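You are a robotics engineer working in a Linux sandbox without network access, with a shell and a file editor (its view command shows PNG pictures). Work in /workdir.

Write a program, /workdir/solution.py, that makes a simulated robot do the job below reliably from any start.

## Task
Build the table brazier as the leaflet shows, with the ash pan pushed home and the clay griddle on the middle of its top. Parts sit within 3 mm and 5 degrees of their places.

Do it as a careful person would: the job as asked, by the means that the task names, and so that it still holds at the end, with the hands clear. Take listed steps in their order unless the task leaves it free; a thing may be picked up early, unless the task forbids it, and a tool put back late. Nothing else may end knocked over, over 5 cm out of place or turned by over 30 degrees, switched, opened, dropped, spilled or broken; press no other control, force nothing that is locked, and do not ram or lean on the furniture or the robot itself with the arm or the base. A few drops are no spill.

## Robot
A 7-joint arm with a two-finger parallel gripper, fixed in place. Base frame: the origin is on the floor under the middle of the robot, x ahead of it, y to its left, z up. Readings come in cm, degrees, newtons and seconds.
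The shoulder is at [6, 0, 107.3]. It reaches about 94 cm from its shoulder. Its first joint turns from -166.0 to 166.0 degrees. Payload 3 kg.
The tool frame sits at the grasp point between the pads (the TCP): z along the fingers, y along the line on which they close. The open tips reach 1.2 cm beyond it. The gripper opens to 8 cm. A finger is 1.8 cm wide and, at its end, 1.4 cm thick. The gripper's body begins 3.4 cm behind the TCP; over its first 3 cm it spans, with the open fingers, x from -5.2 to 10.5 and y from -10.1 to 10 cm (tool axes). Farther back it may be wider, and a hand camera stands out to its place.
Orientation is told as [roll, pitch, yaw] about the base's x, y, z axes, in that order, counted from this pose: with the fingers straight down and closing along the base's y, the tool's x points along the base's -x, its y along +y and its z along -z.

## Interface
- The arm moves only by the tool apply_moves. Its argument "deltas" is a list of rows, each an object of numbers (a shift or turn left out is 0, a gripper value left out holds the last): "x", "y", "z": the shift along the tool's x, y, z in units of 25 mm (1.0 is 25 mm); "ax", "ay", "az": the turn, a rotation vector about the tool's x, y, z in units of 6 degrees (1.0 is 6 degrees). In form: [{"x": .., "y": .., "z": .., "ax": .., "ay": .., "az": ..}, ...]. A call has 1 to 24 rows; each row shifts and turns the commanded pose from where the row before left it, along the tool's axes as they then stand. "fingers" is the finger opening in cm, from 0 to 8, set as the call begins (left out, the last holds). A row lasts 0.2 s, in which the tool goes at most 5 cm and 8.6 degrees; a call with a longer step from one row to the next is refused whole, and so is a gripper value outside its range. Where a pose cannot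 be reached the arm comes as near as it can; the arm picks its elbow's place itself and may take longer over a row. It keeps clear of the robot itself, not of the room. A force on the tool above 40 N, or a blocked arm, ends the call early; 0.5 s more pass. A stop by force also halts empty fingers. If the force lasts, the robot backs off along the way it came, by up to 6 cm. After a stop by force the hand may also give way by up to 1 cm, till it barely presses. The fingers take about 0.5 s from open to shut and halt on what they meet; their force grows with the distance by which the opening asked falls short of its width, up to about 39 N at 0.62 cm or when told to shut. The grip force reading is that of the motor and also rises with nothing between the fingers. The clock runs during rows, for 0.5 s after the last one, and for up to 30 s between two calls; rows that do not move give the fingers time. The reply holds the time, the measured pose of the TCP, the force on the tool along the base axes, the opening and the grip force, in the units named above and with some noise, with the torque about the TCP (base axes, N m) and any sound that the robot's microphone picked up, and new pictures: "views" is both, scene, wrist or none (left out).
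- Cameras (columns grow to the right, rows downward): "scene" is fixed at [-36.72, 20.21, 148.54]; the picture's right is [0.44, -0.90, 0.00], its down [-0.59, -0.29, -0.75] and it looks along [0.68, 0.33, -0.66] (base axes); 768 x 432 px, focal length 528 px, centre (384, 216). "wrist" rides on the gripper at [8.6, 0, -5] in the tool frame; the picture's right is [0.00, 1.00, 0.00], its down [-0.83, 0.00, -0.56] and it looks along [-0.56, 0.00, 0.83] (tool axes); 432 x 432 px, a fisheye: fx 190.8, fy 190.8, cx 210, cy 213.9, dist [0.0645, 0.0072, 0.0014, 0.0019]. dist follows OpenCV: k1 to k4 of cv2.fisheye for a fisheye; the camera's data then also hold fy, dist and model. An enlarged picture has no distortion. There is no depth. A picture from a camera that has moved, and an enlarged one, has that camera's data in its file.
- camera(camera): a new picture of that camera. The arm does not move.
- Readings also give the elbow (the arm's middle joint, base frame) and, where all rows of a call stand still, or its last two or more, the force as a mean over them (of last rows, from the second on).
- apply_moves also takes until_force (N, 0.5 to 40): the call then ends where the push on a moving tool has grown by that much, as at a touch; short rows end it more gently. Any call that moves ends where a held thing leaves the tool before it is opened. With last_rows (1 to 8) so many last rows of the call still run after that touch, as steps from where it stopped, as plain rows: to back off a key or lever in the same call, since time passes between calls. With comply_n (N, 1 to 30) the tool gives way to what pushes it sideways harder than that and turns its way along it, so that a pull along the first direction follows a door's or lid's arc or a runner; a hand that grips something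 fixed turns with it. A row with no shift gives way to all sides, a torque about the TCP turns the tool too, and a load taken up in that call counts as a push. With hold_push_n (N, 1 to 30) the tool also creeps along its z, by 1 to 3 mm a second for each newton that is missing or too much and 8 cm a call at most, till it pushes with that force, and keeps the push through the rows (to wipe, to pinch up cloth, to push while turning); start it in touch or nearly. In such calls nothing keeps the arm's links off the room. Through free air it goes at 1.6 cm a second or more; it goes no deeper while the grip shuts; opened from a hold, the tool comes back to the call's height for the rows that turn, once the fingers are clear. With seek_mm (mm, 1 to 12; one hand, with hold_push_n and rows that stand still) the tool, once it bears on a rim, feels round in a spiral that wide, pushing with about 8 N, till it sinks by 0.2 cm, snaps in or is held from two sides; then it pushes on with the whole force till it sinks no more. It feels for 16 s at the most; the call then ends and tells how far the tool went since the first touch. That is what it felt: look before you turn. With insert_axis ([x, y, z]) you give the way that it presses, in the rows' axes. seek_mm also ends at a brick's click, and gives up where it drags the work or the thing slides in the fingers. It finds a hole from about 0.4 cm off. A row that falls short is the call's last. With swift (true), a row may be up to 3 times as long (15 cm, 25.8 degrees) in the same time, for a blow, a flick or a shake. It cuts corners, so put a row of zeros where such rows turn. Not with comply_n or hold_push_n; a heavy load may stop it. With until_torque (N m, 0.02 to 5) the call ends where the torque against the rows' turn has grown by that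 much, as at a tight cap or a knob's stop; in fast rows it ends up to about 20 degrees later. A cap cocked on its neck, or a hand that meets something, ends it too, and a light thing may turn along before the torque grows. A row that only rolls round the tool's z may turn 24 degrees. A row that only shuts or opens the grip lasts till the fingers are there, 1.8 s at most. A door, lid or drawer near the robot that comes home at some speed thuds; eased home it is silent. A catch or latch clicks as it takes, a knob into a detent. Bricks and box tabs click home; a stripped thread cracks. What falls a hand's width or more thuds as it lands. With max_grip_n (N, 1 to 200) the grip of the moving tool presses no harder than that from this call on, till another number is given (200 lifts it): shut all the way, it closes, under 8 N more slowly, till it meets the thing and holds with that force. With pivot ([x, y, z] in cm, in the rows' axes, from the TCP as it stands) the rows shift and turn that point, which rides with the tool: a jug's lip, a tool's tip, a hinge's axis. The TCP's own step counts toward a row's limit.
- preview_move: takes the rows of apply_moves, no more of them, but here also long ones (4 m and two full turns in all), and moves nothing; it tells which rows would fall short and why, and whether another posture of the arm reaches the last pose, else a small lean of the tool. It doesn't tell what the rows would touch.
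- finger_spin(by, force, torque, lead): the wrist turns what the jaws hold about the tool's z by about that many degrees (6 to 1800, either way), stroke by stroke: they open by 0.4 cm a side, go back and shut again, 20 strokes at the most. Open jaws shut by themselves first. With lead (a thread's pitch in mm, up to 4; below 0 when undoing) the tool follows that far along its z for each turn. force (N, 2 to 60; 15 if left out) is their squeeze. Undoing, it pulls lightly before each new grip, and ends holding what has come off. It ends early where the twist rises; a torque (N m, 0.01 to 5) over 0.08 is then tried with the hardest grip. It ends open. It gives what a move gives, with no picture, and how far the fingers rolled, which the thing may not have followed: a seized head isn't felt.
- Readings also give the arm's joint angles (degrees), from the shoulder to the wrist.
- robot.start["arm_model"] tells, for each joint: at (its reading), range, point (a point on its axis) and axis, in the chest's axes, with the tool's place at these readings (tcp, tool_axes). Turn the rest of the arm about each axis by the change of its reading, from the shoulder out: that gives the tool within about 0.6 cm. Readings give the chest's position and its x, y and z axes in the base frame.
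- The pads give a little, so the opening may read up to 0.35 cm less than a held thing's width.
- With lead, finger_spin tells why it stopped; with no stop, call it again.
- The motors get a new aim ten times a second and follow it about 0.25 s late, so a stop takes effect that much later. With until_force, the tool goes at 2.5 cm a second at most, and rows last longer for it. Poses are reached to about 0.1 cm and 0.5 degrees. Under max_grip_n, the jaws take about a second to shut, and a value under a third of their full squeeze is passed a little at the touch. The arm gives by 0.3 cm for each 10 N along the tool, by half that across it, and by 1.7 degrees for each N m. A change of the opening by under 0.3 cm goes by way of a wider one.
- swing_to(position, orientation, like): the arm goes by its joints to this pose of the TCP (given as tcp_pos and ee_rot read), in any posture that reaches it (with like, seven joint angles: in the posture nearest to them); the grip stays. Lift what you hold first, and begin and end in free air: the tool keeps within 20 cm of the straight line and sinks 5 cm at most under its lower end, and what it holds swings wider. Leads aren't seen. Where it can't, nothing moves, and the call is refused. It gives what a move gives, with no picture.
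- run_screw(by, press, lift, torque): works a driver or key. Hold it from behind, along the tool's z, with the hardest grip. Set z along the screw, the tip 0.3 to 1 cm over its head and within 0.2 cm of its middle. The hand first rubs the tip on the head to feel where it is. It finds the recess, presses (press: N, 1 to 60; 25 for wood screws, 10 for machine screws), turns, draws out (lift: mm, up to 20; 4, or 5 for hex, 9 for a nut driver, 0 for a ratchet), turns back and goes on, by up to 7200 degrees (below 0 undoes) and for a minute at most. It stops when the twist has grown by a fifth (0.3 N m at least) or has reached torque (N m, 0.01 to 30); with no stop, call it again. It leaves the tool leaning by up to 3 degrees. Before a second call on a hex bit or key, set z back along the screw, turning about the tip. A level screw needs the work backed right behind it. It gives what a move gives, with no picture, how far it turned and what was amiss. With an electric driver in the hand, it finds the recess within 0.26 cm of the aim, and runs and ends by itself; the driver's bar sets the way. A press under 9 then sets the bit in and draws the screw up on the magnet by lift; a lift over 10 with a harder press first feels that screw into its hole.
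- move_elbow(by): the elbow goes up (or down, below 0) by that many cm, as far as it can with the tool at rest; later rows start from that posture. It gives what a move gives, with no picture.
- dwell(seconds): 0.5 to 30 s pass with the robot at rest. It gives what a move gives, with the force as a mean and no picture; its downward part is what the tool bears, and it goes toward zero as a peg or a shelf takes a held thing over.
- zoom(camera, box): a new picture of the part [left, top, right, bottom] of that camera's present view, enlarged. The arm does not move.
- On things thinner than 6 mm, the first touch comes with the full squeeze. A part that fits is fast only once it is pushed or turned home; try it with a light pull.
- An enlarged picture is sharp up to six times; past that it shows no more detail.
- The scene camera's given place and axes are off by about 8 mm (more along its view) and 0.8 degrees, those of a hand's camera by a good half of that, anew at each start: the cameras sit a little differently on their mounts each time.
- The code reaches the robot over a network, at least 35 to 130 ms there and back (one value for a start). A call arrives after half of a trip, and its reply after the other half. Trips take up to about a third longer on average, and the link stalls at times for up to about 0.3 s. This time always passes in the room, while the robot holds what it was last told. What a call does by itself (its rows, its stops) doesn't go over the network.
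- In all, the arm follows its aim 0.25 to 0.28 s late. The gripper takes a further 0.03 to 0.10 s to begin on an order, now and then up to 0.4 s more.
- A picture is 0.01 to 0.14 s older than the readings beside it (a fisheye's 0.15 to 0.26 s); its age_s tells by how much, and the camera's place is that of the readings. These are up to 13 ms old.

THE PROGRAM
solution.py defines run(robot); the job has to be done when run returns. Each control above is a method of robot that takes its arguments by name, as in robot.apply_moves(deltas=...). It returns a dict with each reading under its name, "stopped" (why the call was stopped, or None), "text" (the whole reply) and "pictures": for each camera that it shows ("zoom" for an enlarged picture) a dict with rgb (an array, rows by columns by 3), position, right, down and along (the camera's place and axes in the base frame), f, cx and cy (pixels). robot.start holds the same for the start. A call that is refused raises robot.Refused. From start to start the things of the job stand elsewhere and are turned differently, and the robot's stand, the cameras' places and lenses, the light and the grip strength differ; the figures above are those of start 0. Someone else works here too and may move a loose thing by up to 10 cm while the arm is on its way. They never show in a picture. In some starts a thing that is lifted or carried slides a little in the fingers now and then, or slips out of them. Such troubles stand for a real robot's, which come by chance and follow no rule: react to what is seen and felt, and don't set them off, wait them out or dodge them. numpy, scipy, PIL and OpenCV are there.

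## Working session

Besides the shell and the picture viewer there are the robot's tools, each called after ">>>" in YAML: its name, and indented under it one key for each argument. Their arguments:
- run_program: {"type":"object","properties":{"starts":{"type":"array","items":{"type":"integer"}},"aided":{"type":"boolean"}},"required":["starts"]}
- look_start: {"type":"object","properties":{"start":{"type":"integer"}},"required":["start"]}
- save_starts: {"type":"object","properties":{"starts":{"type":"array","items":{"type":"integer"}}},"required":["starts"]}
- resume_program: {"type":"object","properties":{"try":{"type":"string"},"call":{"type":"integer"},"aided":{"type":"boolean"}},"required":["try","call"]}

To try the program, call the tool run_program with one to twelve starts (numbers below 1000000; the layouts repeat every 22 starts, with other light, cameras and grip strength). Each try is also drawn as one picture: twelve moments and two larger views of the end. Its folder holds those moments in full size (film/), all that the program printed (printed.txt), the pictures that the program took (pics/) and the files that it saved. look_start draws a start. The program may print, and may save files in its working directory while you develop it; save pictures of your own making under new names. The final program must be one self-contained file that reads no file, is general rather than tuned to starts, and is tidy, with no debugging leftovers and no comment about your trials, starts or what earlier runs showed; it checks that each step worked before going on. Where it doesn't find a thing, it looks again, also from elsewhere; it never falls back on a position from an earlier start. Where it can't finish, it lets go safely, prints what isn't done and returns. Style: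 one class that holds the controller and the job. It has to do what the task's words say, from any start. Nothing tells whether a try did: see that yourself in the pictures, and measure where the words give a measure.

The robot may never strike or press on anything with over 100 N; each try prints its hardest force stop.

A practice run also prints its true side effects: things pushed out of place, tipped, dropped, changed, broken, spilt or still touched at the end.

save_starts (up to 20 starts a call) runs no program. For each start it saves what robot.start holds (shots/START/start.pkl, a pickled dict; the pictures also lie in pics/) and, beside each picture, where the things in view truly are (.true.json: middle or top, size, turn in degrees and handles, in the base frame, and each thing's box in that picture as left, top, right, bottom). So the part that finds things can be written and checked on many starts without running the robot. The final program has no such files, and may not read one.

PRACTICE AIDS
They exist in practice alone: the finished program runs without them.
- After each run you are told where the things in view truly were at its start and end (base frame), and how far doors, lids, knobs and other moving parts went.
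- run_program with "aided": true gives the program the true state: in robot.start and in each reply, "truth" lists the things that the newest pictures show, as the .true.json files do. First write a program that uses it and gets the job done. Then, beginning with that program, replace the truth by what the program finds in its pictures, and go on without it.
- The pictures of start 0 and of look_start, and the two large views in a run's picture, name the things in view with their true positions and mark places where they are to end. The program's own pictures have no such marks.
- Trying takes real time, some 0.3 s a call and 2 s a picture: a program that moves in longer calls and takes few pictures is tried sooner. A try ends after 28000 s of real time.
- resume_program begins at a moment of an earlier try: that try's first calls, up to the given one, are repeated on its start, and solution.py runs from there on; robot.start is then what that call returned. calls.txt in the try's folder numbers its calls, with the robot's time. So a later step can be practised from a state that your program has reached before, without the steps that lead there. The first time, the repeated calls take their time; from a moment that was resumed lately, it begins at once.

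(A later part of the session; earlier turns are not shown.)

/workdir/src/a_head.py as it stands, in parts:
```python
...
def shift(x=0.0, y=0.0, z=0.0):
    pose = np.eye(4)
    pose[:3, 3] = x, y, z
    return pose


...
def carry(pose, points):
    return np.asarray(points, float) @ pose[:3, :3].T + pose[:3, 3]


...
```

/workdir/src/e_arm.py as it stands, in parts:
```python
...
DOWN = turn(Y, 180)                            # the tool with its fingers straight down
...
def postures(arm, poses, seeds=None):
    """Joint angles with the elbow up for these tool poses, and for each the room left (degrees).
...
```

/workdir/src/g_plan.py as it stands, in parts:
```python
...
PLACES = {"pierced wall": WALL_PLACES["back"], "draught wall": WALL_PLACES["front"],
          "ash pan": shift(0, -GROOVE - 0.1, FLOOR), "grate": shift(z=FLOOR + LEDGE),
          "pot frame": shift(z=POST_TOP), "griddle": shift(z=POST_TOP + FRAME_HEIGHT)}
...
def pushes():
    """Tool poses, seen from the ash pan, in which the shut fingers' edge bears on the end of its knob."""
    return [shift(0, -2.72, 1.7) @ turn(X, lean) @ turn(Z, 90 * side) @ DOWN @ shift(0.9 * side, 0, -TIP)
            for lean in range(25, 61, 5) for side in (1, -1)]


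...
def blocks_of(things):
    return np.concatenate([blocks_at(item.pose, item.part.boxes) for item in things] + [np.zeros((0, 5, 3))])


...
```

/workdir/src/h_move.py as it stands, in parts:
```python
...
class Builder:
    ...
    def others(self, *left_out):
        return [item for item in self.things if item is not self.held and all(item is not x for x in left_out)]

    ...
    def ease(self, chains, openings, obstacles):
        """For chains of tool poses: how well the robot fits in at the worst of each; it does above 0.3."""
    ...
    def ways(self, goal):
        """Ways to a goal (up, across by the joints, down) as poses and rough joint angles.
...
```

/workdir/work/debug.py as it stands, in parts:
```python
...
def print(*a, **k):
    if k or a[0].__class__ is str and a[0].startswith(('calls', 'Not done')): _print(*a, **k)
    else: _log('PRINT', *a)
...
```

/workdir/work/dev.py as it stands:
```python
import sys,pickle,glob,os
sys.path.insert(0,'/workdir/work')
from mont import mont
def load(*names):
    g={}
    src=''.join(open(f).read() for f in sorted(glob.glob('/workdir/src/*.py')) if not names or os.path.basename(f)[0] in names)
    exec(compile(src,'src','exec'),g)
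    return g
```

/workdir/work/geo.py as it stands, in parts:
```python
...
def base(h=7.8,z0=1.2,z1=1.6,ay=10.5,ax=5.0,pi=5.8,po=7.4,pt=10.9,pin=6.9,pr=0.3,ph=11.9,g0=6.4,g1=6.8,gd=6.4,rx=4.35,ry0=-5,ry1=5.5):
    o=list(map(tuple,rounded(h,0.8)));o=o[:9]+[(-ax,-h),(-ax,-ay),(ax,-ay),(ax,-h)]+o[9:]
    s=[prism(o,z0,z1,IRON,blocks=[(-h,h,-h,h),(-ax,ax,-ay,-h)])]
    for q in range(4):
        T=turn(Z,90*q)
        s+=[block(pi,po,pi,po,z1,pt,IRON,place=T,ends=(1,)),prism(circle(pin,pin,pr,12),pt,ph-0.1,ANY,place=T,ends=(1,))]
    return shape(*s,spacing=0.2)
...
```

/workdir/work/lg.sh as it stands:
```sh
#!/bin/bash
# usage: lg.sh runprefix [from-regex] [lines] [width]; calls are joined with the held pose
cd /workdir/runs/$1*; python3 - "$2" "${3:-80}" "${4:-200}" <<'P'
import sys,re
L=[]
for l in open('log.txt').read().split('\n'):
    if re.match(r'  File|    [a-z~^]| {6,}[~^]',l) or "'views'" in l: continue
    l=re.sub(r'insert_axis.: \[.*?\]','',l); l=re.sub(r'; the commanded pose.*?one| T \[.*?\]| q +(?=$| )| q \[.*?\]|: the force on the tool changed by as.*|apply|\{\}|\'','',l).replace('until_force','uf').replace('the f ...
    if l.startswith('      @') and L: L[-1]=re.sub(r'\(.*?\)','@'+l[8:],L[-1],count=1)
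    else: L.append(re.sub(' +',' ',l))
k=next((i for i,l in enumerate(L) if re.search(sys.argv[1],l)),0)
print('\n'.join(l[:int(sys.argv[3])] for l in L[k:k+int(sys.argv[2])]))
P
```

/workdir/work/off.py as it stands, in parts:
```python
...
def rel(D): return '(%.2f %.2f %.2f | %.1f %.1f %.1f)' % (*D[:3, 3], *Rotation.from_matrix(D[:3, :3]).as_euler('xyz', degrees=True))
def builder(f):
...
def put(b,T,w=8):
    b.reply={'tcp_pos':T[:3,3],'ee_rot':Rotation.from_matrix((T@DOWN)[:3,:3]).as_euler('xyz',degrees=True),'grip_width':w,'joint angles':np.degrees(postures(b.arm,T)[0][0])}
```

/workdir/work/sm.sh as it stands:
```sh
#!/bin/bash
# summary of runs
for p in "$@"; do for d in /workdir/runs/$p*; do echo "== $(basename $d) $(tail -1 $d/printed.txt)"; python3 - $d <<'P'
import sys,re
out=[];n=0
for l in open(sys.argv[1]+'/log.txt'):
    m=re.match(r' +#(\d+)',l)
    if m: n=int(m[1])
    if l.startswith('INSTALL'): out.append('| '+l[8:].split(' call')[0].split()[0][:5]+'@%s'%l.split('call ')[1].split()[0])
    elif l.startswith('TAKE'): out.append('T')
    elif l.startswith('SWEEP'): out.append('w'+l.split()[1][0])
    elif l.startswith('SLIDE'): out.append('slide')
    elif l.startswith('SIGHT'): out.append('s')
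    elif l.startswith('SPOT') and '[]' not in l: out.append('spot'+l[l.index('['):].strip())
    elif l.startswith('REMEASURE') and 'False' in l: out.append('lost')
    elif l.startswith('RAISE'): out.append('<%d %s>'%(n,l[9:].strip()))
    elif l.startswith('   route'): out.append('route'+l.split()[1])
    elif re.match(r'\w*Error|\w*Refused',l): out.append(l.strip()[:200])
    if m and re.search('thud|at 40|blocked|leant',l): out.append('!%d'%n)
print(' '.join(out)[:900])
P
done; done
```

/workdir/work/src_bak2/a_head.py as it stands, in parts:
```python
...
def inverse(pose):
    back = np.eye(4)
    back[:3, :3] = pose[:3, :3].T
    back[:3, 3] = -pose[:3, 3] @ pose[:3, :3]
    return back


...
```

```bash
cd /workdir/work && ./sm.sh 085 2>&1 | grep -v "^==" | cut -c1-330; ./lg.sh 085_start592 'INSTALL ash' 75 190; grep -n "def push_home" -B45 -A40 ../src/k_handle.py
```

```text
| pierc@22 T s | handl@49 T s route-0.7 s | handl@84 slide T s s | draug@128 T s wF s wT | ash@175 T s s | grate@213 T s s s | pot@256 T s s s | gridd@292 T s s
| pierc@20 T s | handl@46 T s wT | handl@74 T s s wT | draug@131 T s wT | ash@165 T s s | grate@199 slide T s s | pot@242 T s s | gridd@271 T s s
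| pierc@20 T s wT | handl@53 T s wT | handl@95 T s s wT | draug@145 T s wT | ash@174 T s T s s | grate@227 slide T s s | pot@274 T s s s | gridd@307 T s s
| pierc@20 T s wT | handl@51 T s | handl@76 slide T s route-0.2 s wT | draug@124 T s wT | ash@156 T s T s s | grate@209 T s s | pot@240 T s s | gridd@266 T s s
| pierc@20 T s wT | handl@48 T s wT | handl@77 T s wT | draug@107 T s | ash@132 T s s | grate@166 T s s | pot@195 T s s | gridd@221 T s s
| pierc@20 T s | handl@46 T s wT | handl@77 slide T s s wT | draug@131 T s wT | ash@163 T s T s s | grate@220 T s !233 <233 travel the grate slipped out of the fingers> T s s | pot@274 T s s | gridd@300 T s s
| pierc@20 T s | handl@46 T s | handl@72 T s s wF s wT | draug@128 T s | ash@154 T s s | grate@196 slide T s s | pot@235 T lost <242 take the pot frame is no longer where it was> T s s | gridd@276 T s s
| pierc@20 T s wT | handl@53 T s | handl@79 T s s wT | draug@116 T s | ash@157 T s s | grate@196 slide T s s | pot@239 T s s s s | gridd@299 T s s <319 advance the griddle does not come to rest where it should> T s s
| pierc@20 T s | handl@47 T s | handl@74 slide T s route-0.2 s | draug@118 T s wT | ash@149 T s s | grate@184 slide T s s | pot@235 T s s s | gridd@271 T s s
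| pierc@20 T s wT | handl@49 T s wT | handl@78 slide slide T s s wT | draug@153 T s wT | ash@187 T s s | grate@223 slide slide T s s | pot@277 T s s | gridd@302 T s s
| pierc@20 T s | handl@45 T s wT | handl@77 T s s wT | draug@119 T s wT | ash@155 T s s | grate@190 T s s | pot@217 T s s | gridd@246 T s s
| pierc@24 T s wT | handl@53 T s s | handl@82 slide T s s | draug@129 T s wT | ash@161 T s s route-0.7 <188 travel the arm did not arrive> route-0.7 <193 travel the arm did not arrive> route-0.7 <199 travel the arm did not arrive> route-0.7 <205 travel the arm did not arrive> route-0.7 <210 travel the arm did not arrive>
INSTALL ash pan call 161 cpu 65
ROUND call 161
 #162 t342.7 13 (39.54 6.90 14.97 | -0.2 -5.1 -25.1) F [-0.2, -0.9, -0.1] w 1.33 0.0 
REMEASURE ash pan True (39.11 2.31 0.08 | -0.0 -0.0 -18.2) change (0.03 0.11 -0.00 | 0.0 0.0 -0.7) d024_re_ash_pan
TAKE ash pan (-0.00 -1.60 1.60 | 0.0 -0.0 90.0) open 3.3 scoop 0 short 0.0
 #165 t348.2 14 {fingers: 3.3} (38.62 0.73 7.68 | -0.1 -0.1 71.6) F [-0.3, 1.5, -0.7] w 3.34 0.1 
REMEASURE ash pan True (39.08 2.26 0.07 | -0.0 -0.0 -18.3) change (-0.01 -0.06 -0.01 | 0.0 -0.0 -0.1) d025_re_ash_pan
 #168 t351.3 3 {uf: 6} (38.60 0.61 4.14 | -0.1 -0.1 72.0) F [-0.1, 0.1, -0.9] w 3.34 0.1
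 #169 t353.3 7 {uf: 5} (38.60 0.57 1.69 | -0.1 0.0 72.0) F [0.7, 0.5, -0.2] w 3.34 0.0 
 #170 t354.9 4 {fingers: 0.0} (38.61 0.61 1.72 | -0.1 -0.1 71.9) F [-0.05, 0.0, 0.22] w 1.36 34.1
 #171 t356.9 7 {uf: 15} @(39.08 2.23 3.09 | -0.2 0.0 -18.0) F [-0.1, 0.4, -0.3] w 1.36 34.1 
 #172 t358.1 3 (38.60 0.60 4.72 | -0.1 0.1 72.0) F [-0.07, 0.13, -1.51] w 1.36 33.7
SIGHT ash pan base (-0.00 0.00 0.00 | 0.0 0.0 -0.0) item (39.13 2.27 3.03 | -0.1 0.1 -18.0) from grip (-0.04 -0.01 0.10 | -0.1 -0.1 0.0) [0.81/103] d026_sight_ash_pan
 #174 t365.6 24 (0.77 -19.36 18.01 | -0.5 0.3 88.8) F [-0.8, -0.1, -1.3] w 1.37 33.8 
 #175 t367.6 7 (-0.16 -21.05 3.73 | -0.2 0.2 89.7) F [-0.8, 1.1, -2.1] w 1.36 34.0 
 BASE (-0.00 0.16 0.01 | -0.0 0.0 -0.0) 1.00/34
SIGHT ash pan base (-0.00 0.16 0.01 | -0.0 0.0 -0.0) item (-0.08 -19.49 2.00 | 0.2 -0.1 -0.1) from grip (-0.06 -0.00 0.12 | -0.0 -0.5 -0.1) [0.89/103, 0.91/103, 0.54/85] d027_sight_ash_pan
 #179 t370.9 1 {uf: 6} @(0.00 -19.46 2.05 | 0.2 -0.1 -0.1) F [0.4, -0.3, -1.0] w 1.36 34.0
 #180 t376.4 24 {uf: 5} (0.01 -14.32 3.78 | -0.2 0.3 89.7) F [-0.6, -0.1, -1.9] w 1.37 34.2 
 #181 t377.1 1 {uf: 5} @(0.08 -12.29 1.99 | 0.2 -0.1 -0.1) F [0.2, -0.5, -1.2] w 1.37 33.7
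 #182 t378.9 7 {uf: 4} @(0.06 -12.26 1.78 | 0.6 -0.0 -0.0) F [-1.4, -0.5, 0.0] w 1.37 34.2 STOP 6
 #183 t380.3 3 {fingers: 3.3} (0.03 -13.99 3.50 | -0.3 0.4 89.8) F [-0.07, -0.08, -0.03] w 3.29 0.2
 #184 t383.2 5 {uf: 10} (0.01 -14.06 9.29 | -0.3 0.4 89.8) F [0.5, 0.8, 0.0] w 3.29 0.0
ROUND call 184
 #185 t387.3 16 (-2.45 -8.15 16.38 | -0.1 10.2 -167.5) F [-0.1, 0.2, 0.1] w 3.29 0.0 
 BASE (-0.00 -0.20 -0.00 | 0.0 -0.0 0.0) 0.65/1064
REMEASURE ash pan True (-0.04 -12.17 1.51 | 0.8 0.4 0.0) change (-0.04 0.03 -0.29 | 0.8 0.4 0.0) d028_re_ash_pan
 route -0.7 33
 #188 t395.6 24 {fingers: 0.0} (6.63 -31.54 16.36 | -24.2 -2.6 92.7) F [-0.3, -0.1, -0.5] w 0.0 26.5 out of reach, approached as far as the arm can: row 15 (row 15: the arm would meet the ro
RAISE in travel the arm did not arrive
PRINT the arm did not arrive
 #189 t397.8 5 {uf: 10, fingers: 1.5} (6.67 -31.67 20.38 | -24.2 -2.6 92.7) F [-0.3, -0.3, 0.5] w 1.51 0.1
ROUND call 189
 #190 t401.0 12 (2.32 -6.88 16.19 | -0.2 9.9 12.3) F [-0.4, -0.2, -0.9] w 1.51 0.0 
 BASE (-0.04 0.01 0.00 | -0.0 -0.0 0.2) 0.75/1069
REMEASURE ash pan True (0.14 -12.15 1.62 | 0.1 0.3 -0.5) change (0.18 0.01 0.11 | -0.7 -0.1 -0.5) d029_re_ash_pan
 route -0.7 23
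 #193 t405.4 18 {fingers: 0.0} (-5.50 -14.32 14.16 | 9.1 -13.8 43.1) F [1.2, -0.1, -0.6] w 0.0 26.6 out of reach, approached as far as the arm can: row 6 (row 6: joint 1, 7 at its end (1 is 
RAISE in travel the arm did not arrive
PRINT the arm did not arrive
 #194 t407.6 6 {uf: 10, fingers: 1.5} (-5.49 -14.23 18.14 | 9.1 -13.7 43.1) F [0.4, -0.2, 0.4] w 1.49 0.1
ROUND call 194
 #195 t410.0 7 (2.63 -7.08 16.16 | -0.3 9.9 12.0) F [-0.2, -0.4, 0.5] w 1.49 0.0 
 #196 t411.1 move_0 {by: 0.91} (2.63 -7.07 16.21 | -0.2 9.8 12.1) F [-0.3, 0.0, -0.2] w 1.49 0.0 
 BASE (0.00 0.01 0.01 | -0.0 -0.0 -0.0) 0.77/1043
REMEASURE ash pan True (0.10 -12.16 1.72 | -0.5 0.2 -0.6) change (-0.04 -0.01 0.10 | -0.5 -0.1 -0.1) d030_re_ash_pan
 route -0.7 20
 #199 t416.1 17 {fingers: 0.0} (9.74 -27.16 16.14 | -22.7 -24.1 70.2) F [0.1, 0.4, -0.6] w 0.01 26.9 out of reach, approached as far as the arm can: row 10 (row 10: the arm would meet the ro
RAISE in travel the arm did not arrive
PRINT the arm did not arrive
 #200 t418.3 5 {uf: 10, fingers: 1.51} (9.78 -27.16 20.12 | -22.7 -24.1 70.1) F [0.4, -0.5, 1.0] w 1.49 0.0
ROUND call 200
 #201 t421.2 10 (2.62 -6.98 16.23 | -0.0 10.0 12.1) F [0.6, -0.8, 0.3] w 1.49 0.0 
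 #202 t422.4 move_0 {by: 0.92} (2.58 -7.04 16.25 | -0.0 10.0 12.1) F [0.1, 0.7, -1.0] w 1.49 0.0 
 BASE (-0.00 -0.03 0.00 | -0.0 -0.0 0.0) 0.76/1046
REMEASURE ash pan True (0.11 -12.16 1.73 | -0.6 0.0 -0.6) change (0.01 -0.00 0.01 | -0.2 -0.1 0.0) d031_re_ash_pan
 route -0.7 20
 #205 t427.5 17 {fingers: 0.0} (9.98 -27.35 16.35 | -22.9 -23.8 71.3) F [0.3, -0.2, -0.4] w 0.0 26.2 out of reach, approached as far as the arm can: row 10 (row 10: joint 4 at its end (1 is 
RAISE in travel the arm did not arrive
PRINT the arm did not arrive
 #206 t429.7 5 {uf: 10, fingers: 1.5} (9.95 -27.34 20.42 | -22.9 -23.8 71.2) F [0.4, 1.3, -0.8] w 1.49 0.1
ROUND call 206
 #207 t432.5 10 (2.58 -7.01 16.11 | -0.3 9.5 11.9) F [0.1, -0.2, -0.4] w 1.49 0.0 
 BASE (-0.01 0.04 0.01 | -0.0 -0.0 0.0) 0.76/1045
REMEASURE ash pan True (0.11 -12.17 1.75 | -0.7 -0.1 -0.6) change (-0.00 -0.00 0.03 | -0.1 -0.2 -0.0) d032_re_ash_pan
 route -0.7 20
 #210 t437.6 17 {fingers: 0.0} (9.64 -26.39 16.13 | -21.7 -23.8 68.0) F [-0.3, 0.3, 0.1] w 0.01 26.5 out of reach, approached as far as the arm can: row 10 (row 10: the arm would meet the ro
RAISE in travel the arm did not arrive
PRINT the arm did not arrive
 #211 t439.8 5 {uf: 10, fingers: 1.51} (9.57 -26.45 20.23 | -21.6 -23.8 68.0) F [0.1, -0.2, -0.2] w 1.52 0.0

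156-        start = way_home(item.kind, self.base.pose @ place)[0] @ turn(X, HANG * item.grip.aslant)
157-        self.travel(start @ inverse(item.in_hand))
158-        if item.kind == "ash pan":
159-            self.feed(place)
160-            place = place @ shift(y=-PAN_SHORT)
161-        elif item.kind == "griddle":
162-            self.sight()
163-            self.servo(shift(z=0.5) @ self.base.pose @ place)
164-        else:
165-            self.enter(place)
166-        level = (self.base.pose @ place)[2, 3]
167-        short = self.release_height(self.base.pose @ place) if item.kind.endswith("wall") else 0
168-        if short:
169-            self.step((level + short - item.pose[2, 3]) * Z, 0.3, until_force=5)
170-        elif not self.sink(level) and not item.kind.endswith("wall"):
171-            raise RuntimeError(f"the {item.kind} does not come to rest where it should")
172-        self.let_go()
173-        if item.pose[2, 3] < level + 1:
174-            item.pose, item.placed = self.base.pose @ place, True
175-        else:
176-            self.dropped = item
177-
178-    def put_down(self, pose):
179-        """Sets the held item down on the table or on the rack."""
180-        item = self.held
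181-        self.travel(shift(z=3) @ pose @ inverse(item.in_hand))
182-        self.sink(pose[2, 3])
183-        self.let_go()
184-        become(item, thing(item.kind, pose, item.kind.endswith("wall")))
185-
186-    def put_back(self):
187-        """Lowers the held item where it was taken, or else where it is, till it touches, and lets go."""
188-        item = self.held
189-        try:
190-            if self.on_base(item):
191-                self.step(max(self.level() + PIN_TOP + 0.5 - item.pose[2, 3], 0) * Z, 0.5, until_force=15)
192-            self.travel(shift(z=4) @ item.source)
193-            self.servo(shift(z=4) @ item.source @ item.in_hand)
194-        except RuntimeError as mishap:
195-            print(mishap)
196-        if self.held:
197-            self.step((self.level() - lowest(blocks_of([item])) - 0.3) * Z, 0.3, until_force=4)
198-            self.let_go()
199-            self.dropped = item
200-
201:    def push_home(self, pan):
202-        """Pushes the ash pan in with the shut fingers until it stops."""
203-        home = self.base.pose @ PLACES[pan.kind]
204-        short = -carry(inverse(home), pan.pose[:3, 3])[1]
205-        chains = [[shift(z=z) @ home @ shift(y=-y) @ push for y, z in ((short + 1, 3), (short + 1, 0), (0, 0))]
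206-                  for push in pushes()]
207-        above, start, end = chains[np.argmax(self.ease(chains, 0, blocks_of(self.others(pan))))]
208-        self.travel(above, fingers=0.0)
209-        if not self.glide(start, 0.8, until_force=6):
210-            raise RuntimeError("the hand met something on the way to the ash pan's knob")
211-        for _ in range(4):
212-            short = (end - self.tool())[:3, 3] @ home[:3, 1]
213-            if short < 0.9 or self.step(home[:3, 1] * (short - 0.8), 0.3, until_force=6):
214-                self.step(home[:3, 1] * 1.3, 0.08, until_force=4)
215-                break
216-        pan.pose = home @ shift(y=min(0, (self.tool() - end)[:3, 3] @ home[:3, 1]))
217-        self.step(-2 * home[:3, 1] + Z)
218-
219-    def slide(self, item, press, offset, views):
220-        """Slides an item with the shut fingers, bearing on it or pushing it from the side."""
221-        _, goal = self.come_to(item, Record(**{**vars(press), "pose": inverse(item.pose) @ press.pose}), views)
222-        if not self.glide(shift(z=0.6 * (press.way is None)) @ goal, 0.8, until_force=5):
223-            raise RuntimeError(f"the hand met something on the way to the {item.kind}")
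224-        if press.way is not None:
225-            self.step(0.6 * press.way, 0.3, until_force=6)
226-        elif self.step(-(1.1 + 2.5 * item.fallen) * Z, 0.1, until_force=4) or self.tool()[2, 3] > goal[2, 3] + 0.4:
227-            raise RuntimeError(f"the fingers did not come to bear on the {item.kind}")
228-        start = self.tool()
229-        if press.way is None:
230-            self.bear([start] * 3, 7)
231-            level = self.tool()[2, 3]
232-            for pose in between(start, shift(*offset) @ start, 3.2, 6):
233-                self.bear(between(self.tool(), shift(z=self.tool()[2, 3] - pose[2, 3]) @ pose, 0.4, 6), 7)
234-                if self.tool()[2, 3] < level - 0.8:      # the fingers have slipped off
235-                    break
236-        else:
237-            self.step(offset, 0.4, until_force=6)
238-        item.pose = shift(*(self.tool()[:2, 3] - start[:2, 3])) @ item.pose
239-        if press.way is not None:
240-            self.step(-0.7 * press.way)
241-        self.step(4 * Z, 1.0, until_force=10)
```

View /workdir/runs/085_start592/film.png

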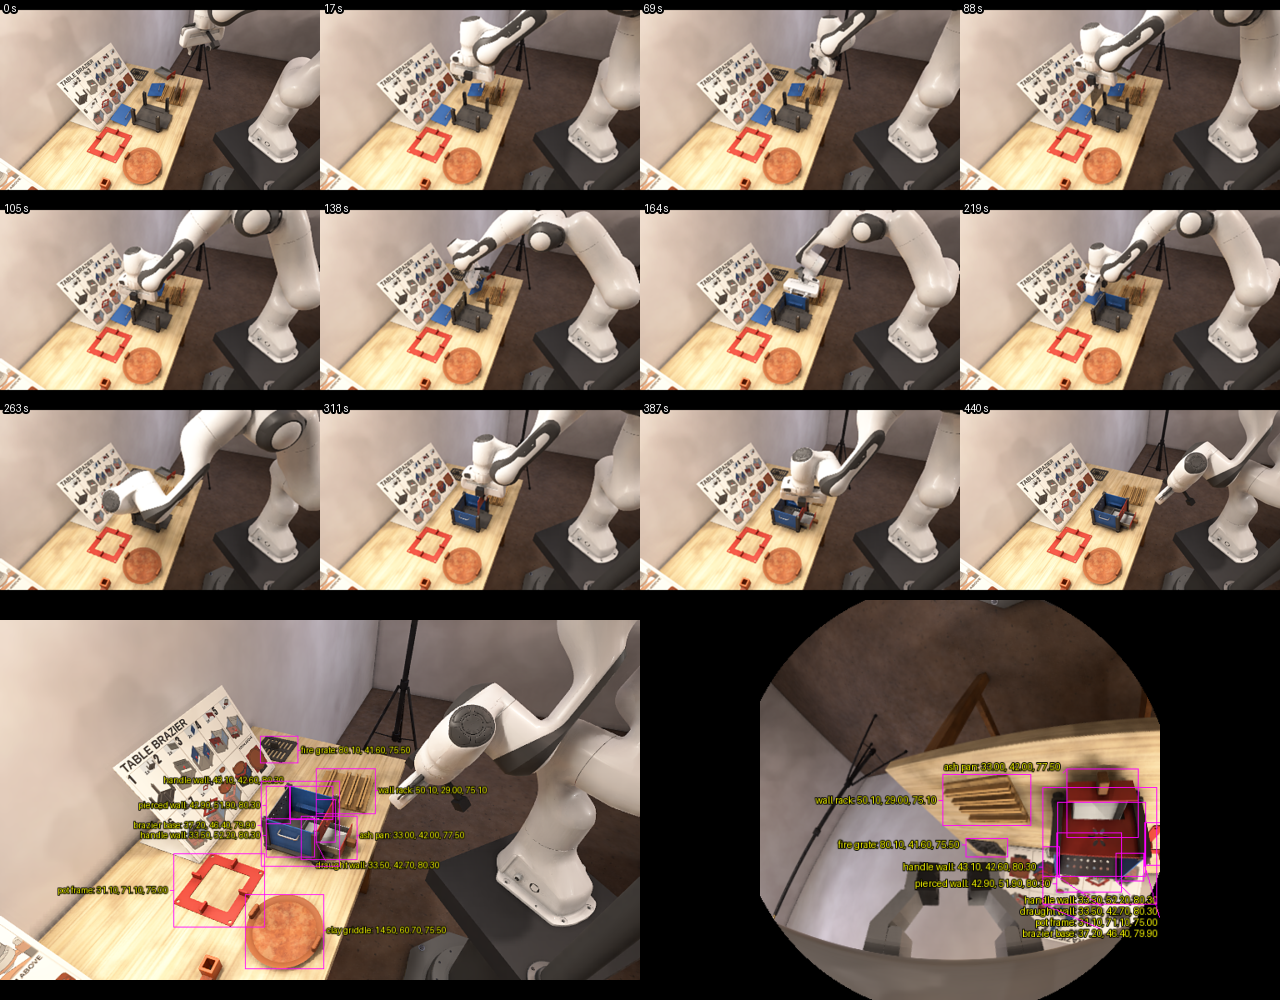

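```bash
cd /workdir/src && sed -n 58,209p h_move.py; cat e_arm.py; grep -n "def pushes" -A12 g_plan.py
```

```text
            rows.append(dict(zip(("x", "y", "z", "ax", "ay", "az"), map(float, values))))
        for first in range(0, len(rows), 24):
            self.reply = self.robot.apply_moves(deltas=rows[first:first + 24], **options)
            if self.reply["stopped"]:
                break
        if self.held:
            item = self.held
            item.pose = self.tool() @ item.in_hand
            if "left the tool" in (self.reply["stopped"] or "") or self.reply["grip_width"] < 0.3 * item.grip.width:
                self.held, self.dropped = None, item
                raise RuntimeError(f"the {item.kind} slipped out of the fingers")
        return not self.reply["stopped"]

    def glide(self, goal, pace=1.5, **options):
        """A straight move at `pace` cm a row."""
        return self.send(between(self.tool(), goal, pace, 4 * pace if pace < 1.5 else 6), **options)

    def step(self, offset, pace=1.5, **options):
        """A straight move by an offset, with no turn."""
        return self.glide(shift(*offset) @ self.tool(), pace, **options)

    def bear(self, poses, force, **options):
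        """Takes the tool through these poses while it keeps pressing down with this force."""
        return self.send(poses, hold_push_n=force, insert_axis=(-self.tool()[2, :3]).tolist(), **options)

    def rest(self, rows=1, **options):
        self.reply = self.robot.apply_moves(deltas=[{"x": 0.0}] * rows, **options)

    def hand_room(self, tool, opening, obstacles):
        """The least gap between the hand and the obstacles or the table, which the fingers may come close to."""
        body, fingers = np.split(blocks_at(tool, hand_boxes(opening)), [len(HAND)])
        table = blocks_of([self.table])
        room = clearance(body, np.r_[obstacles, table])
        return room if room < -3 else min(room, clearance(fingers, obstacles), clearance(fingers, table) + 0.6)

    def arm_room(self, joints, obstacles, load=None):
        """The least gap between the wrist, with the blocks of its load, and the obstacles or the table."""
        solid = np.r_[obstacles, blocks_of([self.table])]
        room = clearance(wrist_blocks(self.arm, joints), solid) - 0.5
        return room if load is None else min(room, clearance(load, solid))

    def ease(self, chains, openings, obstacles):
        """For chains of tool poses: how well the robot fits in at the worst of each; it does above 0.3."""
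        merits = np.full(len(chains), 1.5)
        for n, opening in enumerate(np.broadcast_to(openings, len(chains))):
            for tool in chains[n][::-1]:
                if merits[n] > 0:
                    merits[n] = min(merits[n], self.hand_room(tool, opening, obstacles))
        stops = [(n, tool) for n in np.flatnonzero(merits > 0) for tool in chains[n]]
        if stops:
            owners, (joints, slack) = [n for n, _ in stops], postures(self.arm, [tool for _, tool in stops])
            np.minimum.at(merits, owners, slack / 12)
            for n, angles in zip(owners, joints):
                if merits[n] > 0:
                    merits[n] = min(merits[n], self.arm_room(angles, obstacles))
        return merits

    def load(self, tool):
        """The blocks of what the hand holds, as it sits there and as it may come to hang."""
        item = self.held
        return item and np.concatenate([blocks_at(tool @ seat, item.part.boxes)
                                        for seat in (item.in_hand, inverse(item.grip.carried))])

    def inland(self, poses):
        """The poses, moved back so that the load does not hang near the table's edge."""
        walked, centre = lengths(poses), carry(inverse(self.tool()), middle(self.held))
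        depths = np.array([carry(inverse(self.table.pose) @ pose, centre)[1] for pose in poses])
        back = np.min([INLAND - depths, 2 * walked, 0.6 * (walked[-1] - walked)], 0)
        return [shift(*max(amount, 0) * self.table.pose[:3, 1]) @ pose for amount, pose in zip(back, poses)]

    def ways(self, goal):
        """Ways to a goal (up, across by the joints, down) as poses and rough joint angles.

        The lowest come first, and before all those that do not tip the load to and fro.
        """
        start = self.tool()
        outer = np.array([self.joints(), postures(self.arm, goal)[0][0]])
        low, high = sorted((start[2, 3], goal[2, 3]))
        rises = sorted(product((0, 1.5, 3, 6, 9, 13, 18, 24), (0, 5)), key=sum)
        heights = [(low, 0)] + [(high + rise, inward) for rise, inward in rises]
        for steady, (top, inward) in product((True, False) if self.held else (False,), heights):
            ends, inner = [start, goal], outer.copy()
            for n, pose in enumerate(ends):
                lift = max(top - pose[2, 3], 0) * Z - inward * outward(self.arm, pose)
                raised = [shift(*share * lift) @ pose for share in (1, 0.75, 0.5, 0.25)]
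                angles, slack = postures(self.arm, raised, outer[n])
                if lift.any() and slack.max() > 2:
                    ends[n], inner[n] = raised[np.argmax(slack > 2)], angles[np.argmax(slack > 2)]
            across = np.linspace(*inner, int(np.degrees(np.ptp(inner, axis=0).max()) / 4) + 3)[1:-1]
            arc = [ends[0], *forward(self.arm, across)[0], ends[1]]
            arc = steadied(arc) if steady else arc
            slope = 1.5 * np.minimum(lengths(arc), lengths(arc[::-1])[::-1])
            arc = [shift(z=np.clip(top - pose[2, 3], 0, most)) @ pose for pose, most in zip(arc, slope)]
            up, down = [start] + between(start, ends[0], 2, 9), between(ends[1], goal, 3, 9)
            poses = up + arc[1:] + down
            joints = np.r_[np.linspace(outer[0], inner[0], len(up)), across,
                           np.linspace(inner[1], outer[1], len(down) + 1)]
            if self.held and self.held.kind == "draught wall":
                yield self.inland(poses), joints
                if top < high + 5:
                    continue
            yield poses, joints

    def route(self, goal):
        """The first way to a goal that keeps clear, or else the least bad one, and its merit."""
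        obstacles, best = blocks_of(self.others()), (-9, None)
        for poses, seeds in self.ways(goal):
            joints, slack = postures(self.arm, poses, seeds)
            gaps = [min(self.hand_room(pose, self.reply["grip_width"], obstacles),
                        self.arm_room(angles, obstacles, self.load(pose))) for pose, angles in zip(poses, joints)]
            wanted = [min(min(gaps[end], 0.6) + aside(pose, poses[end]) / 4 for end in (0, -1)) for pose in poses]
            lacking = np.maximum(np.minimum(wanted, 2) - gaps, 0)
            strained = np.any(slack[3:] < 0) or np.degrees(np.abs(np.diff(joints, axis=0)).max()) > 45
            merit = -lacking.max() - lacking.sum() / 30 - 0.7 * strained
            best = max(best, (merit, poses), key=lambda way: way[0])
            if merit > -0.25:
                break
        return best

    def travel(self, goal, **options):
        merit, poses = self.route(goal)
        if merit < -3:
            raise RuntimeError("there is no free way for the arm")
        if merit < -0.8:
            options["until_force"] = 5
        if not self.send(paced(poses, *((2.5, 6) if self.held else (4, 8))), **options):
            raise RuntimeError(f"the arm was stopped on its way ({self.reply['stopped']})")
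        distance, angle = gap(self.tool(), goal)
        if distance > 1.5 or angle > 4:
            raise RuntimeError("the arm did not arrive")
        self.raise_elbow()

    def raise_elbow(self):
        """Brings the elbow back up, if it has drifted aside on the way."""
        joints, _ = postures(self.arm, self.tool())
        lacking = forward(self.arm, joints)[1][0, 3, 2] - self.reply["elbow"][2]
        if 25 < np.degrees(abs(self.joints()[2] - joints[0, 2])) < 90 and lacking > 0.5:
            self.reply = self.robot.move_elbow(by=float(lacking))

    def aloft(self, bearing, radius):
        """The tool pose, high over all things, at this bearing and distance from the shoulder."""
        return shift(*self.arm.points[0]) @ turn(Z, bearing) @ shift(radius, 0, 5) @ DOWN

    def untwist(self):
        """Takes the empty arm up into free air and unwinds it there, if its upper arm has wound itself round."""
        if abs(self.joints()[2]) > np.radians(80):
            pose = self.aloft(heading(outward(self.arm, self.base.pose)), 48)
            self.send(paced(self.route(pose)[1], 3, 8), until_force=10)
            if gap(self.tool(), pose)[0] < 5:
                self.reply = self.robot.swing_to(position=self.reply["tcp_pos"], orientation=self.reply["ee_rot"],
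                                                 like=np.degrees(postures(self.arm, pose)[0][0]).tolist())

# ---------------------------------------------------------------- arm and hand

DOWN = turn(Y, 180)                            # the tool with its fingers straight down
TIP = 1.15                                     # how far the finger tips reach beyond the TCP
CAMERA_MOUNT = shift(8.62, 0, -5.04) @ turn(Y, -34.27) @ turn(Z, 90)
HAND = np.array([[(-2.3, -10.2, -6), (2.3, 10.2, -3.4)], [(-3.1, -10.2, -10.5), (3.1, 10.2, -6)],
                 [(-5.3, -1.8, -8.8), (-2, 1.8, -3.9)], [(6.9, -1.4, -9), (10.6, 1.4, -4.6)],
                 [(3, -0.7, -10.2), (7, 0.7, -6.5)], [(-4.5, -9.5, -15), (4.5, 10.2, -10.5)]])


def hand_boxes(opening):
    """The hand's body and fingers in the tool frame."""
    finger = np.array([[(-0.9, 0, -0.6), (0.9, 1.4, TIP)], [(-1, 0.4, -1.4), (1, 1.9, -0.6)],
                       [(-1.05, 0.4, -3.4), (1.05, 2.5, -1.4)]]) + opening / 2 * Y
    return np.concatenate([HAND, finger, np.sort(finger * (1, -1, 1), axis=1)])


def blocks_at(pose, boxes):
    """Boxes as rows of centre, three axes and half sizes."""
    rows = np.empty((len(boxes), 5, 3))
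    rows[:, 0], rows[:, 1:4], rows[:, 4] = carry(pose, boxes.mean(1)), pose[:3, :3].T, np.ptp(boxes, axis=1) / 2
    return rows


def clearance(these, those):
    """The least gap between two sets of blocks, below zero if they overlap (separating axes)."""
    radius = np.linalg.norm(these[:, None, 4], axis=2) + np.linalg.norm(those[:, 4], axis=1)
    i, j = np.nonzero(np.linalg.norm(these[:, None, 0] - those[:, 0], axis=2) < radius + 4)
    if not len(i):
        return 4.0
    a, b = these[i], those[j]
    mixed = np.cross(a[:, 1:4, None], b[:, None, 1:4]).reshape(-1, 9, 3)
    axes = np.concatenate([a[:, 1:4], b[:, 1:4], unit(mixed + 1e-7 * a[:, 1:2])], 1)
    width = sum(np.abs(axes @ c[:, 1:4].transpose(0, 2, 1)) @ c[:, 4, :, None] for c in (a, b))
    apart = np.abs(axes @ (a[:, 0] - b[:, 0])[:, :, None]) - width
    return min(4.0, float(apart.max(1).min()))


def lowest(blocks):
    return float(np.min(blocks[:, 0, 2] - np.sum(np.abs(blocks[:, 1:4, 2]) * blocks[:, 4], 1)))


def arm_from(start):
    """The arm's joints in the robot's frame, from the readings at the start."""
    model, chest = start["arm_model"], np.array(start["chest position"])
    tool = shift(*(chest + model["tcp"]))
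    tool[:3, :3] = Rotation.from_matrix(np.transpose(model["tool_axes"])).as_matrix()
    return Record(at=np.radians(model["at"]), limits=np.radians(model["range"]).T, tool=tool,
                  points=chest + model["point"], axes=unit(np.array(model["axis"])))


def forward(arm, joints):
    """For rows of joint angles (radians): tool poses, and each joint's point and axis."""
    frame = np.tile(np.eye(4), (len(joints), 1, 1))
    points, axes = np.empty((2, len(joints), 7, 3))
    for n, (point, axis) in enumerate(zip(arm.points, arm.axes)):
        points[:, n], axes[:, n] = frame[:, :3, :3] @ point + frame[:, :3, 3], frame[:, :3, :3] @ axis
        angle = (joints[:, n] - arm.at[n])[:, None, None]
        skew = np.cross(np.eye(3), axis)
        step = np.tile(np.eye(4), (len(joints), 1, 1))
        step[:, :3, :3] += np.sin(angle) * skew + (1 - np.cos(angle)) * (skew @ skew)
        step[:, :3, 3] = point - step[:, :3, :3] @ point
        frame = frame @ step
    return frame @ arm.tool, points, axes


def postures(arm, poses, seeds=None):
    """Joint angles with the elbow up for these tool poses, and for each the room left (degrees).

    The room is the least distance of a joint from its end or of the elbow from straight;
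    it is below zero where the pose is out of reach.
    """
    poses = np.reshape(poses, (-1, 4, 4))
    low, high = arm.limits.copy()
    low[3], low[5] = np.radians(27), np.radians(-20)
    if seeds is None:
        bearing = heading((poses[:, :3, 3] - 12 * poses[:, :3, 2] - arm.points[0]).T)
        level = Rotation.from_matrix(poses[:, :3, :3] @ DOWN[:3, :3]).as_quat()
        yaw = 2 * np.degrees(np.arctan2(level[:, 2], level[:, 3]))
        seeds = np.tile([0.0, 25, 0, 100, 0, 60, 0], (len(poses), 1))
        seeds[:, 0], seeds[:, 6] = bearing, wrap(bearing - yaw + 45) - 45
        seeds = np.radians(seeds)
    joints = np.array(np.broadcast_to(seeds, (len(poses), 7)))
    for sweep in range(40):
        reached, points, axes = forward(arm, joints)
        twist = Rotation.from_matrix(poses[:, :3, :3] @ reached[:, :3, :3].transpose(0, 2, 1)).as_rotvec()
        error = np.c_[poses[:, :3, 3] - reached[:, :3, 3], 30 * twist]
        jacobian = np.concatenate([np.cross(axes, reached[:, None, :3, 3] - points), 30 * axes], 2)
        wish = 0.3 * (np.exp(-5 * (joints - low)) - np.exp(-5 * (high - joints)))
        wish[:, 2] -= 0.3 * joints[:, 2]
        wish *= sweep < 30
        square = jacobian.transpose(0, 2, 1) @ jacobian + np.eye(6) * (8 if sweep < 12 else 0.5)
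        rest = error[..., None] - jacobian.transpose(0, 2, 1) @ wish[..., None]
        step = wish + (jacobian @ np.linalg.solve(square, rest))[..., 0]
        step /= np.maximum(1, np.abs(step).max(1, keepdims=True) / 0.35)
        joints = np.clip(joints + step, low, high)
    room = np.degrees(np.minimum(joints - low, high - joints).min(1))
    return joints, np.where(np.linalg.norm(error, axis=1) < 0.05, room, -1.0)


def wrist_blocks(arm, joints):
    """Blocks round the forearm and the wrist."""
    _, (points,), (axes,) = forward(arm, joints[None])
    offset = unit(points[6] - points[5] - axes[6] * np.dot(points[6] - points[5], axes[6]))
    return np.array([[points[5] + 4.2 * offset, offset, axes[5], axes[6], (9.4, 5.5, 6)],
                     [points[5] - 14 * axes[4], axes[4], axes[5], np.cross(axes[4], axes[5]), (18, 10, 5)]])


def outward(arm, pose):
    """The level direction from the shoulder to a pose."""
    return unit((pose[:3, 3] - arm.points[0]) * (1, 1, 0))
225:def pushes():
226-    """Tool poses, seen from the ash pan, in which the shut fingers' edge bears on the end of its knob."""
227-    return [shift(0, -2.72, 1.7) @ turn(X, lean) @ turn(Z, 90 * side) @ DOWN @ shift(0.9 * side, 0, -TIP)
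228-            for lean in range(25, 61, 5) for side in (1, -1)]
229-
230-
231-def trials(kind):
232-    """Shifts to try one by one where a part bears on a rim instead of going in."""
233-    if kind.endswith("wall"):
234-        return [shift(x, y) for x, y in ((0, 0.05), (0, 0.2), (0, 0.1), (0.25, 0.2), (-0.25, 0.2), (0, 0.38), (0, -0.1),
235-                                         (0.45, 0.2), (-0.45, 0.2), (0, 0.2))]
236-    rings = [shift(x, y) for radius in (0.13, 0.27) for x, y in circle(0, 0, radius, 6)]
237-    return [np.eye(4)] * 2 + rings
```

```bash
cd /workdir/work && cat > e41.py <<'EOF'
from off import *
f=sys.argv[1]
b,views=builder(f)
put(b,views[0].hand[0],3.3)
pan=[t for t in b.things if t.kind=='ash pan'][0]
print('arm pts',b.arm.points.round(1).tolist(), np.degrees(b.arm.limits).round().tolist())
home = b.base.pose @ PLACES[pan.kind]
short = -carry(inverse(home), pan.pose[:3, 3])[1]
chains = [[shift(z=z) @ home @ shift(y=-y) @ push for y, z in ((short + 1, 3), (short + 1, 0), (0, 0))] for push in pushes()]
m=b.ease(chains, 0, blocks_of(b.others(pan)))
for c,x in zip(chains,m):
    j,s=postures(b.arm,c)
    print('%.2f'%x, np.degrees(j[0]).round().astype(int).tolist(), np.degrees(j[2]).round().astype(int).tolist(), s.round())
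goal=chains[np.argmax(m)][0]
print('now',np.degrees(b.joints()).round())
for n,(poses,seeds) in enumerate(b.ways(goal)):
    joints, slack = postures(b.arm, poses, seeds)
    print(n,len(poses),'slack min %.1f'%slack.min(),'jump %.0f'%np.degrees(np.abs(np.diff(joints, axis=0)).max()))
    if n==0:
        for p,j,s in zip(poses,joints,slack): print('   ',rel(inverse(b.base.pose)@p@DOWN),np.degrees(j).round().astype(int).tolist(),'%.0f'%s)
EOF
python3 e41.py ../runs/085_start592/d029*pkl; grep -h "#188\|#193\|#199\|#185 \|#190 " ../runs/085_start592/log.txt | cut -c1-520
```

```text
arm pts [[6.0, -0.0, 107.3], [6.0, -0.0, 107.3], [3.8, -1.8, 138.8], [10.2, 3.4, 139.5], [38.0, 25.8, 123.2], [38.0, 25.8, 123.2], [44.8, 31.3, 112.5]] [[-164.0, -99.0, -164.0, 6.0, -164.0, -33.0, -209.0], [164.0, 99.0, 164.0, 174.0, 164.0, 179.0, 119.0]]
-0.08 [75, 18, -6, 164, 19, -20, 6] [71, 28, -7, 152, 13, -20, 7] [-1. -1. -1.]
-0.08 [77, 18, -8, 164, 18, -20, -173] [72, 28, -9, 152, 11, -20, -171] [-1. -1. -1.]
-0.08 [79, 20, -9, 166, 17, -20, 10] [74, 30, -9, 154, 12, -20, 10] [-1. -1. -1.]
-0.08 [80, 20, -10, 166, 16, -20, -170] [75, 30, -10, 154, 11, -20, -169] [-1. -1. -1.]
-0.08 [84, 23, -12, 168, 16, -20, 13] [77, 32, -11, 155, 12, -20, 13] [-1. -1. -1.]
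-0.08 [85, 23, -14, 168, 16, -20, -166] [78, 32, -13, 155, 11, -20, -166] [-1. -1. -1.]
-0.08 [92, 25, -18, 170, 16, -20, 18] [83, 34, -16, 157, 11, -20, 17] [-1. -1. -1.]
-0.08 [92, 26, -19, 170, 16, -20, -161] [83, 35, -16, 157, 11, -20, -162] [-1. -1. -1.]
-0.08 [102, 29, -25, 172, 16, -20, 25] [90, 37, -21, 160, 12, -20, 22] [-1. -1. -1.]
-0.08 [102, 29, -26, 172, 16, -20, -155] [91, 38, -22, 160, 11, -20, -157] [-1. -1. -1.]
-0.08 [114, 36, -33, 174, 18, -20, 34] [100, 42, -28, 161, 13, -20, 30] [-1. -1. -1.]
-0.08 [115, 36, -33, 174, 18, -20, -146] [100, 42, -28, 161, 13, -20, -150] [-1. -1. -1.]
-0.04 [128, 46, -39, 174, 20, -20, 47] [111, 49, -34, 163, 15, -20, 39] [-1. -1. -1.]
-0.08 [128, 46, -39, 174, 20, -20, -132] [111, 49, -34, 163, 15, -20, -140] [-1. -1. -1.]
-0.58 [141, 61, -42, 174, 23, -20, 64] [124, 60, -39, 163, 19, -20, 53] [-1. -1. -1.]
-0.08 [141, 61, -42, 174, 22, -20, -115] [124, 60, -40, 163, 19, -20, -127] [-1. -1. -1.]
now [ 53.   9.  -0. 136.  16.  38.  72.]
0 23 slack min -1.0 jump 83
    (2.36 -6.80 16.12 | -0.1 10.0 12.3) [53, 9, 0, 136, 16, 38, 72] 38
    (2.36 -6.80 16.12 | -0.1 10.0 12.3) [53, 9, 0, 136, 16, 38, 72] 38
    (1.39 -8.19 13.65 | -1.0 9.2 14.6) [55, 11, 0, 138, 16, 35, 71] 36
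    (0.60 -9.71 11.30 | -1.9 8.2 16.9) [57, 12, 0, 140, 15, 32, 71] 34
    (-0.00 -11.34 9.09 | -2.9 7.1 19.4) [58, 14, -1, 142, 14, 29, 70] 32
    (-0.41 -13.04 7.02 | -3.8 5.8 21.9) [60, 16, -1, 143, 13, 26, 70] 31
    (-0.62 -14.78 6.42 | -4.8 4.4 24.6) [61, 15, -1, 146, 9, 24, 72] 28
    (-0.62 -16.54 6.42 | -5.8 2.9 27.3) [62, 14, -1, 149, 5, 24, 74] 25
    (-0.42 -18.27 6.42 | -6.9 1.3 30.2) [63, 12, -1, 151, 0, 24, 76] 23
    (-0.02 -19.96 6.42 | -8.0 -0.4 33.1) [63, 10, -1, 154, -6, 23, 79] 20
    (0.55 -21.57 6.42 | -9.1 -2.1 36.2) [63, 9, -1, 157, -13, 23, 82] 17
    (1.29 -23.07 6.42 | -10.3 -4.0 39.4) [62, 7, -1, 159, -20, 23, 86] 15
    (2.16 -24.44 6.42 | -11.6 -5.9 42.8) [62, 6, -1, 161, -28, 23, 89] 13
    (3.15 -25.67 6.42 | -12.9 -7.9 46.3) [61, 5, -2, 163, -36, 23, 93] 11
    (4.23 -26.73 6.42 | -14.3 -10.0 50.0) [144, 15, -74, 168, -1, 17, 66] 6
    (5.36 -27.62 6.42 | -15.8 -12.0 53.8) [157, 32, -71, 167, 45, 21, 33] 7
    (6.52 -28.32 6.42 | -17.4 -14.1 57.8) [159, 35, -69, 169, 51, 20, 27] 5
    (7.67 -28.85 6.42 | -19.2 -16.2 62.0) [159, 37, -67, 170, 55, 17, 23] 4
    (8.78 -29.20 6.42 | -21.0 -18.3 66.4) [159, 38, -63, 172, 59, 13, 18] 2
    (9.82 -29.38 6.42 | -23.1 -20.4 71.0) [156, 39, -58, 172, 65, 8, 12] 2
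    (10.76 -29.41 6.42 | -25.2 -22.4 75.8) [151, 39, -51, 172, 73, 2, 3] 2
    (-0.00 -17.33 6.42 | 0.0 -55.0 90.0) [122, 42, -34, 174, 22, -20, 41] -1
    (-0.00 -17.33 6.42 | 0.0 -55.0 90.0) [122, 42, -34, 174, 22, -20, 41] -1
1 23 slack min -1.0 jump 110
2 23 slack min -1.0 jump 118
3 24 slack min -1.0 jump 121
4 25 slack min -1.0 jump 114
5 26 slack min -1.0 jump 124
6 25 slack min -1.0 jump 123
7 25 slack min -1.0 jump 125
8 27 slack min -1.0 jump 130
9 26 slack min -1.0 jump 128
10 30 slack min -1.0 jump 133
11 29 slack min -1.0 jump 132
12 30 slack min -1.0 jump 137
13 34 slack min -1.0 jump 133
14 34 slack min -1.0 jump 138
15 39 slack min -1.0 jump 131
16 39 slack min -1.0 jump 135
   #185 t387.3 apply16 {} (-2.45 -8.15 16.38 | -0.1 10.2 -167.5) F [-0.1, 0.2, 0.1] T [-0.01, -0.01, 0.01] w 3.29 0.0 q [33, 9, 29, 136, -24, 39, -67]  
   #188 t395.6 apply24 {'fingers': 0.0} (6.63 -31.54 16.36 | -24.2 -2.6 92.7) F [-0.3, -0.1, -0.5] T [-0.06, -0.04, -0.02] w 0.0 26.5 q [112, -46, -53, 174, -65, 71, 66]  out of reach, approached as far as the arm can: row 15 (row 15: the arm would meet the robot's body; short by 0.6 cm and 2.0 degrees)
   #190 t401.0 apply12 {} (2.32 -6.88 16.19 | -0.2 9.9 12.3) F [-0.4, -0.2, -0.9] T [-0.02, -0.02, -0.02] w 1.51 0.0 q [160, -26, -110, 135, -24, 40, 101]  
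   #193 t405.4 apply18 {'fingers': 0.0} (-5.50 -14.32 14.16 | 9.1 -13.8 43.1) F [1.2, -0.1, -0.6] T [0.02, 0.04, -0.01] w 0.0 26.6 q [164, -16, -103, 149, -66, 25, 119]  out of reach, approached as far as the arm can: row 6 (row 6: joint 1, 7 at its end (1 is at the shoulder); short by 0.5 cm and 1.0 degrees)
   #199 t416.1 apply17 {'fingers': 0.0} (9.74 -27.16 16.14 | -22.7 -24.1 70.2) F [0.1, 0.4, -0.6] T [0.02, -0.02, -0.04] w 0.01 26.9 q [96, -32, -42, 173, -74, 56, 95]  out of reach, approached as far as the arm can: row 10 (row 10: the arm would meet the robot's body; short by 1.0 cm and 3.0 degrees)
```

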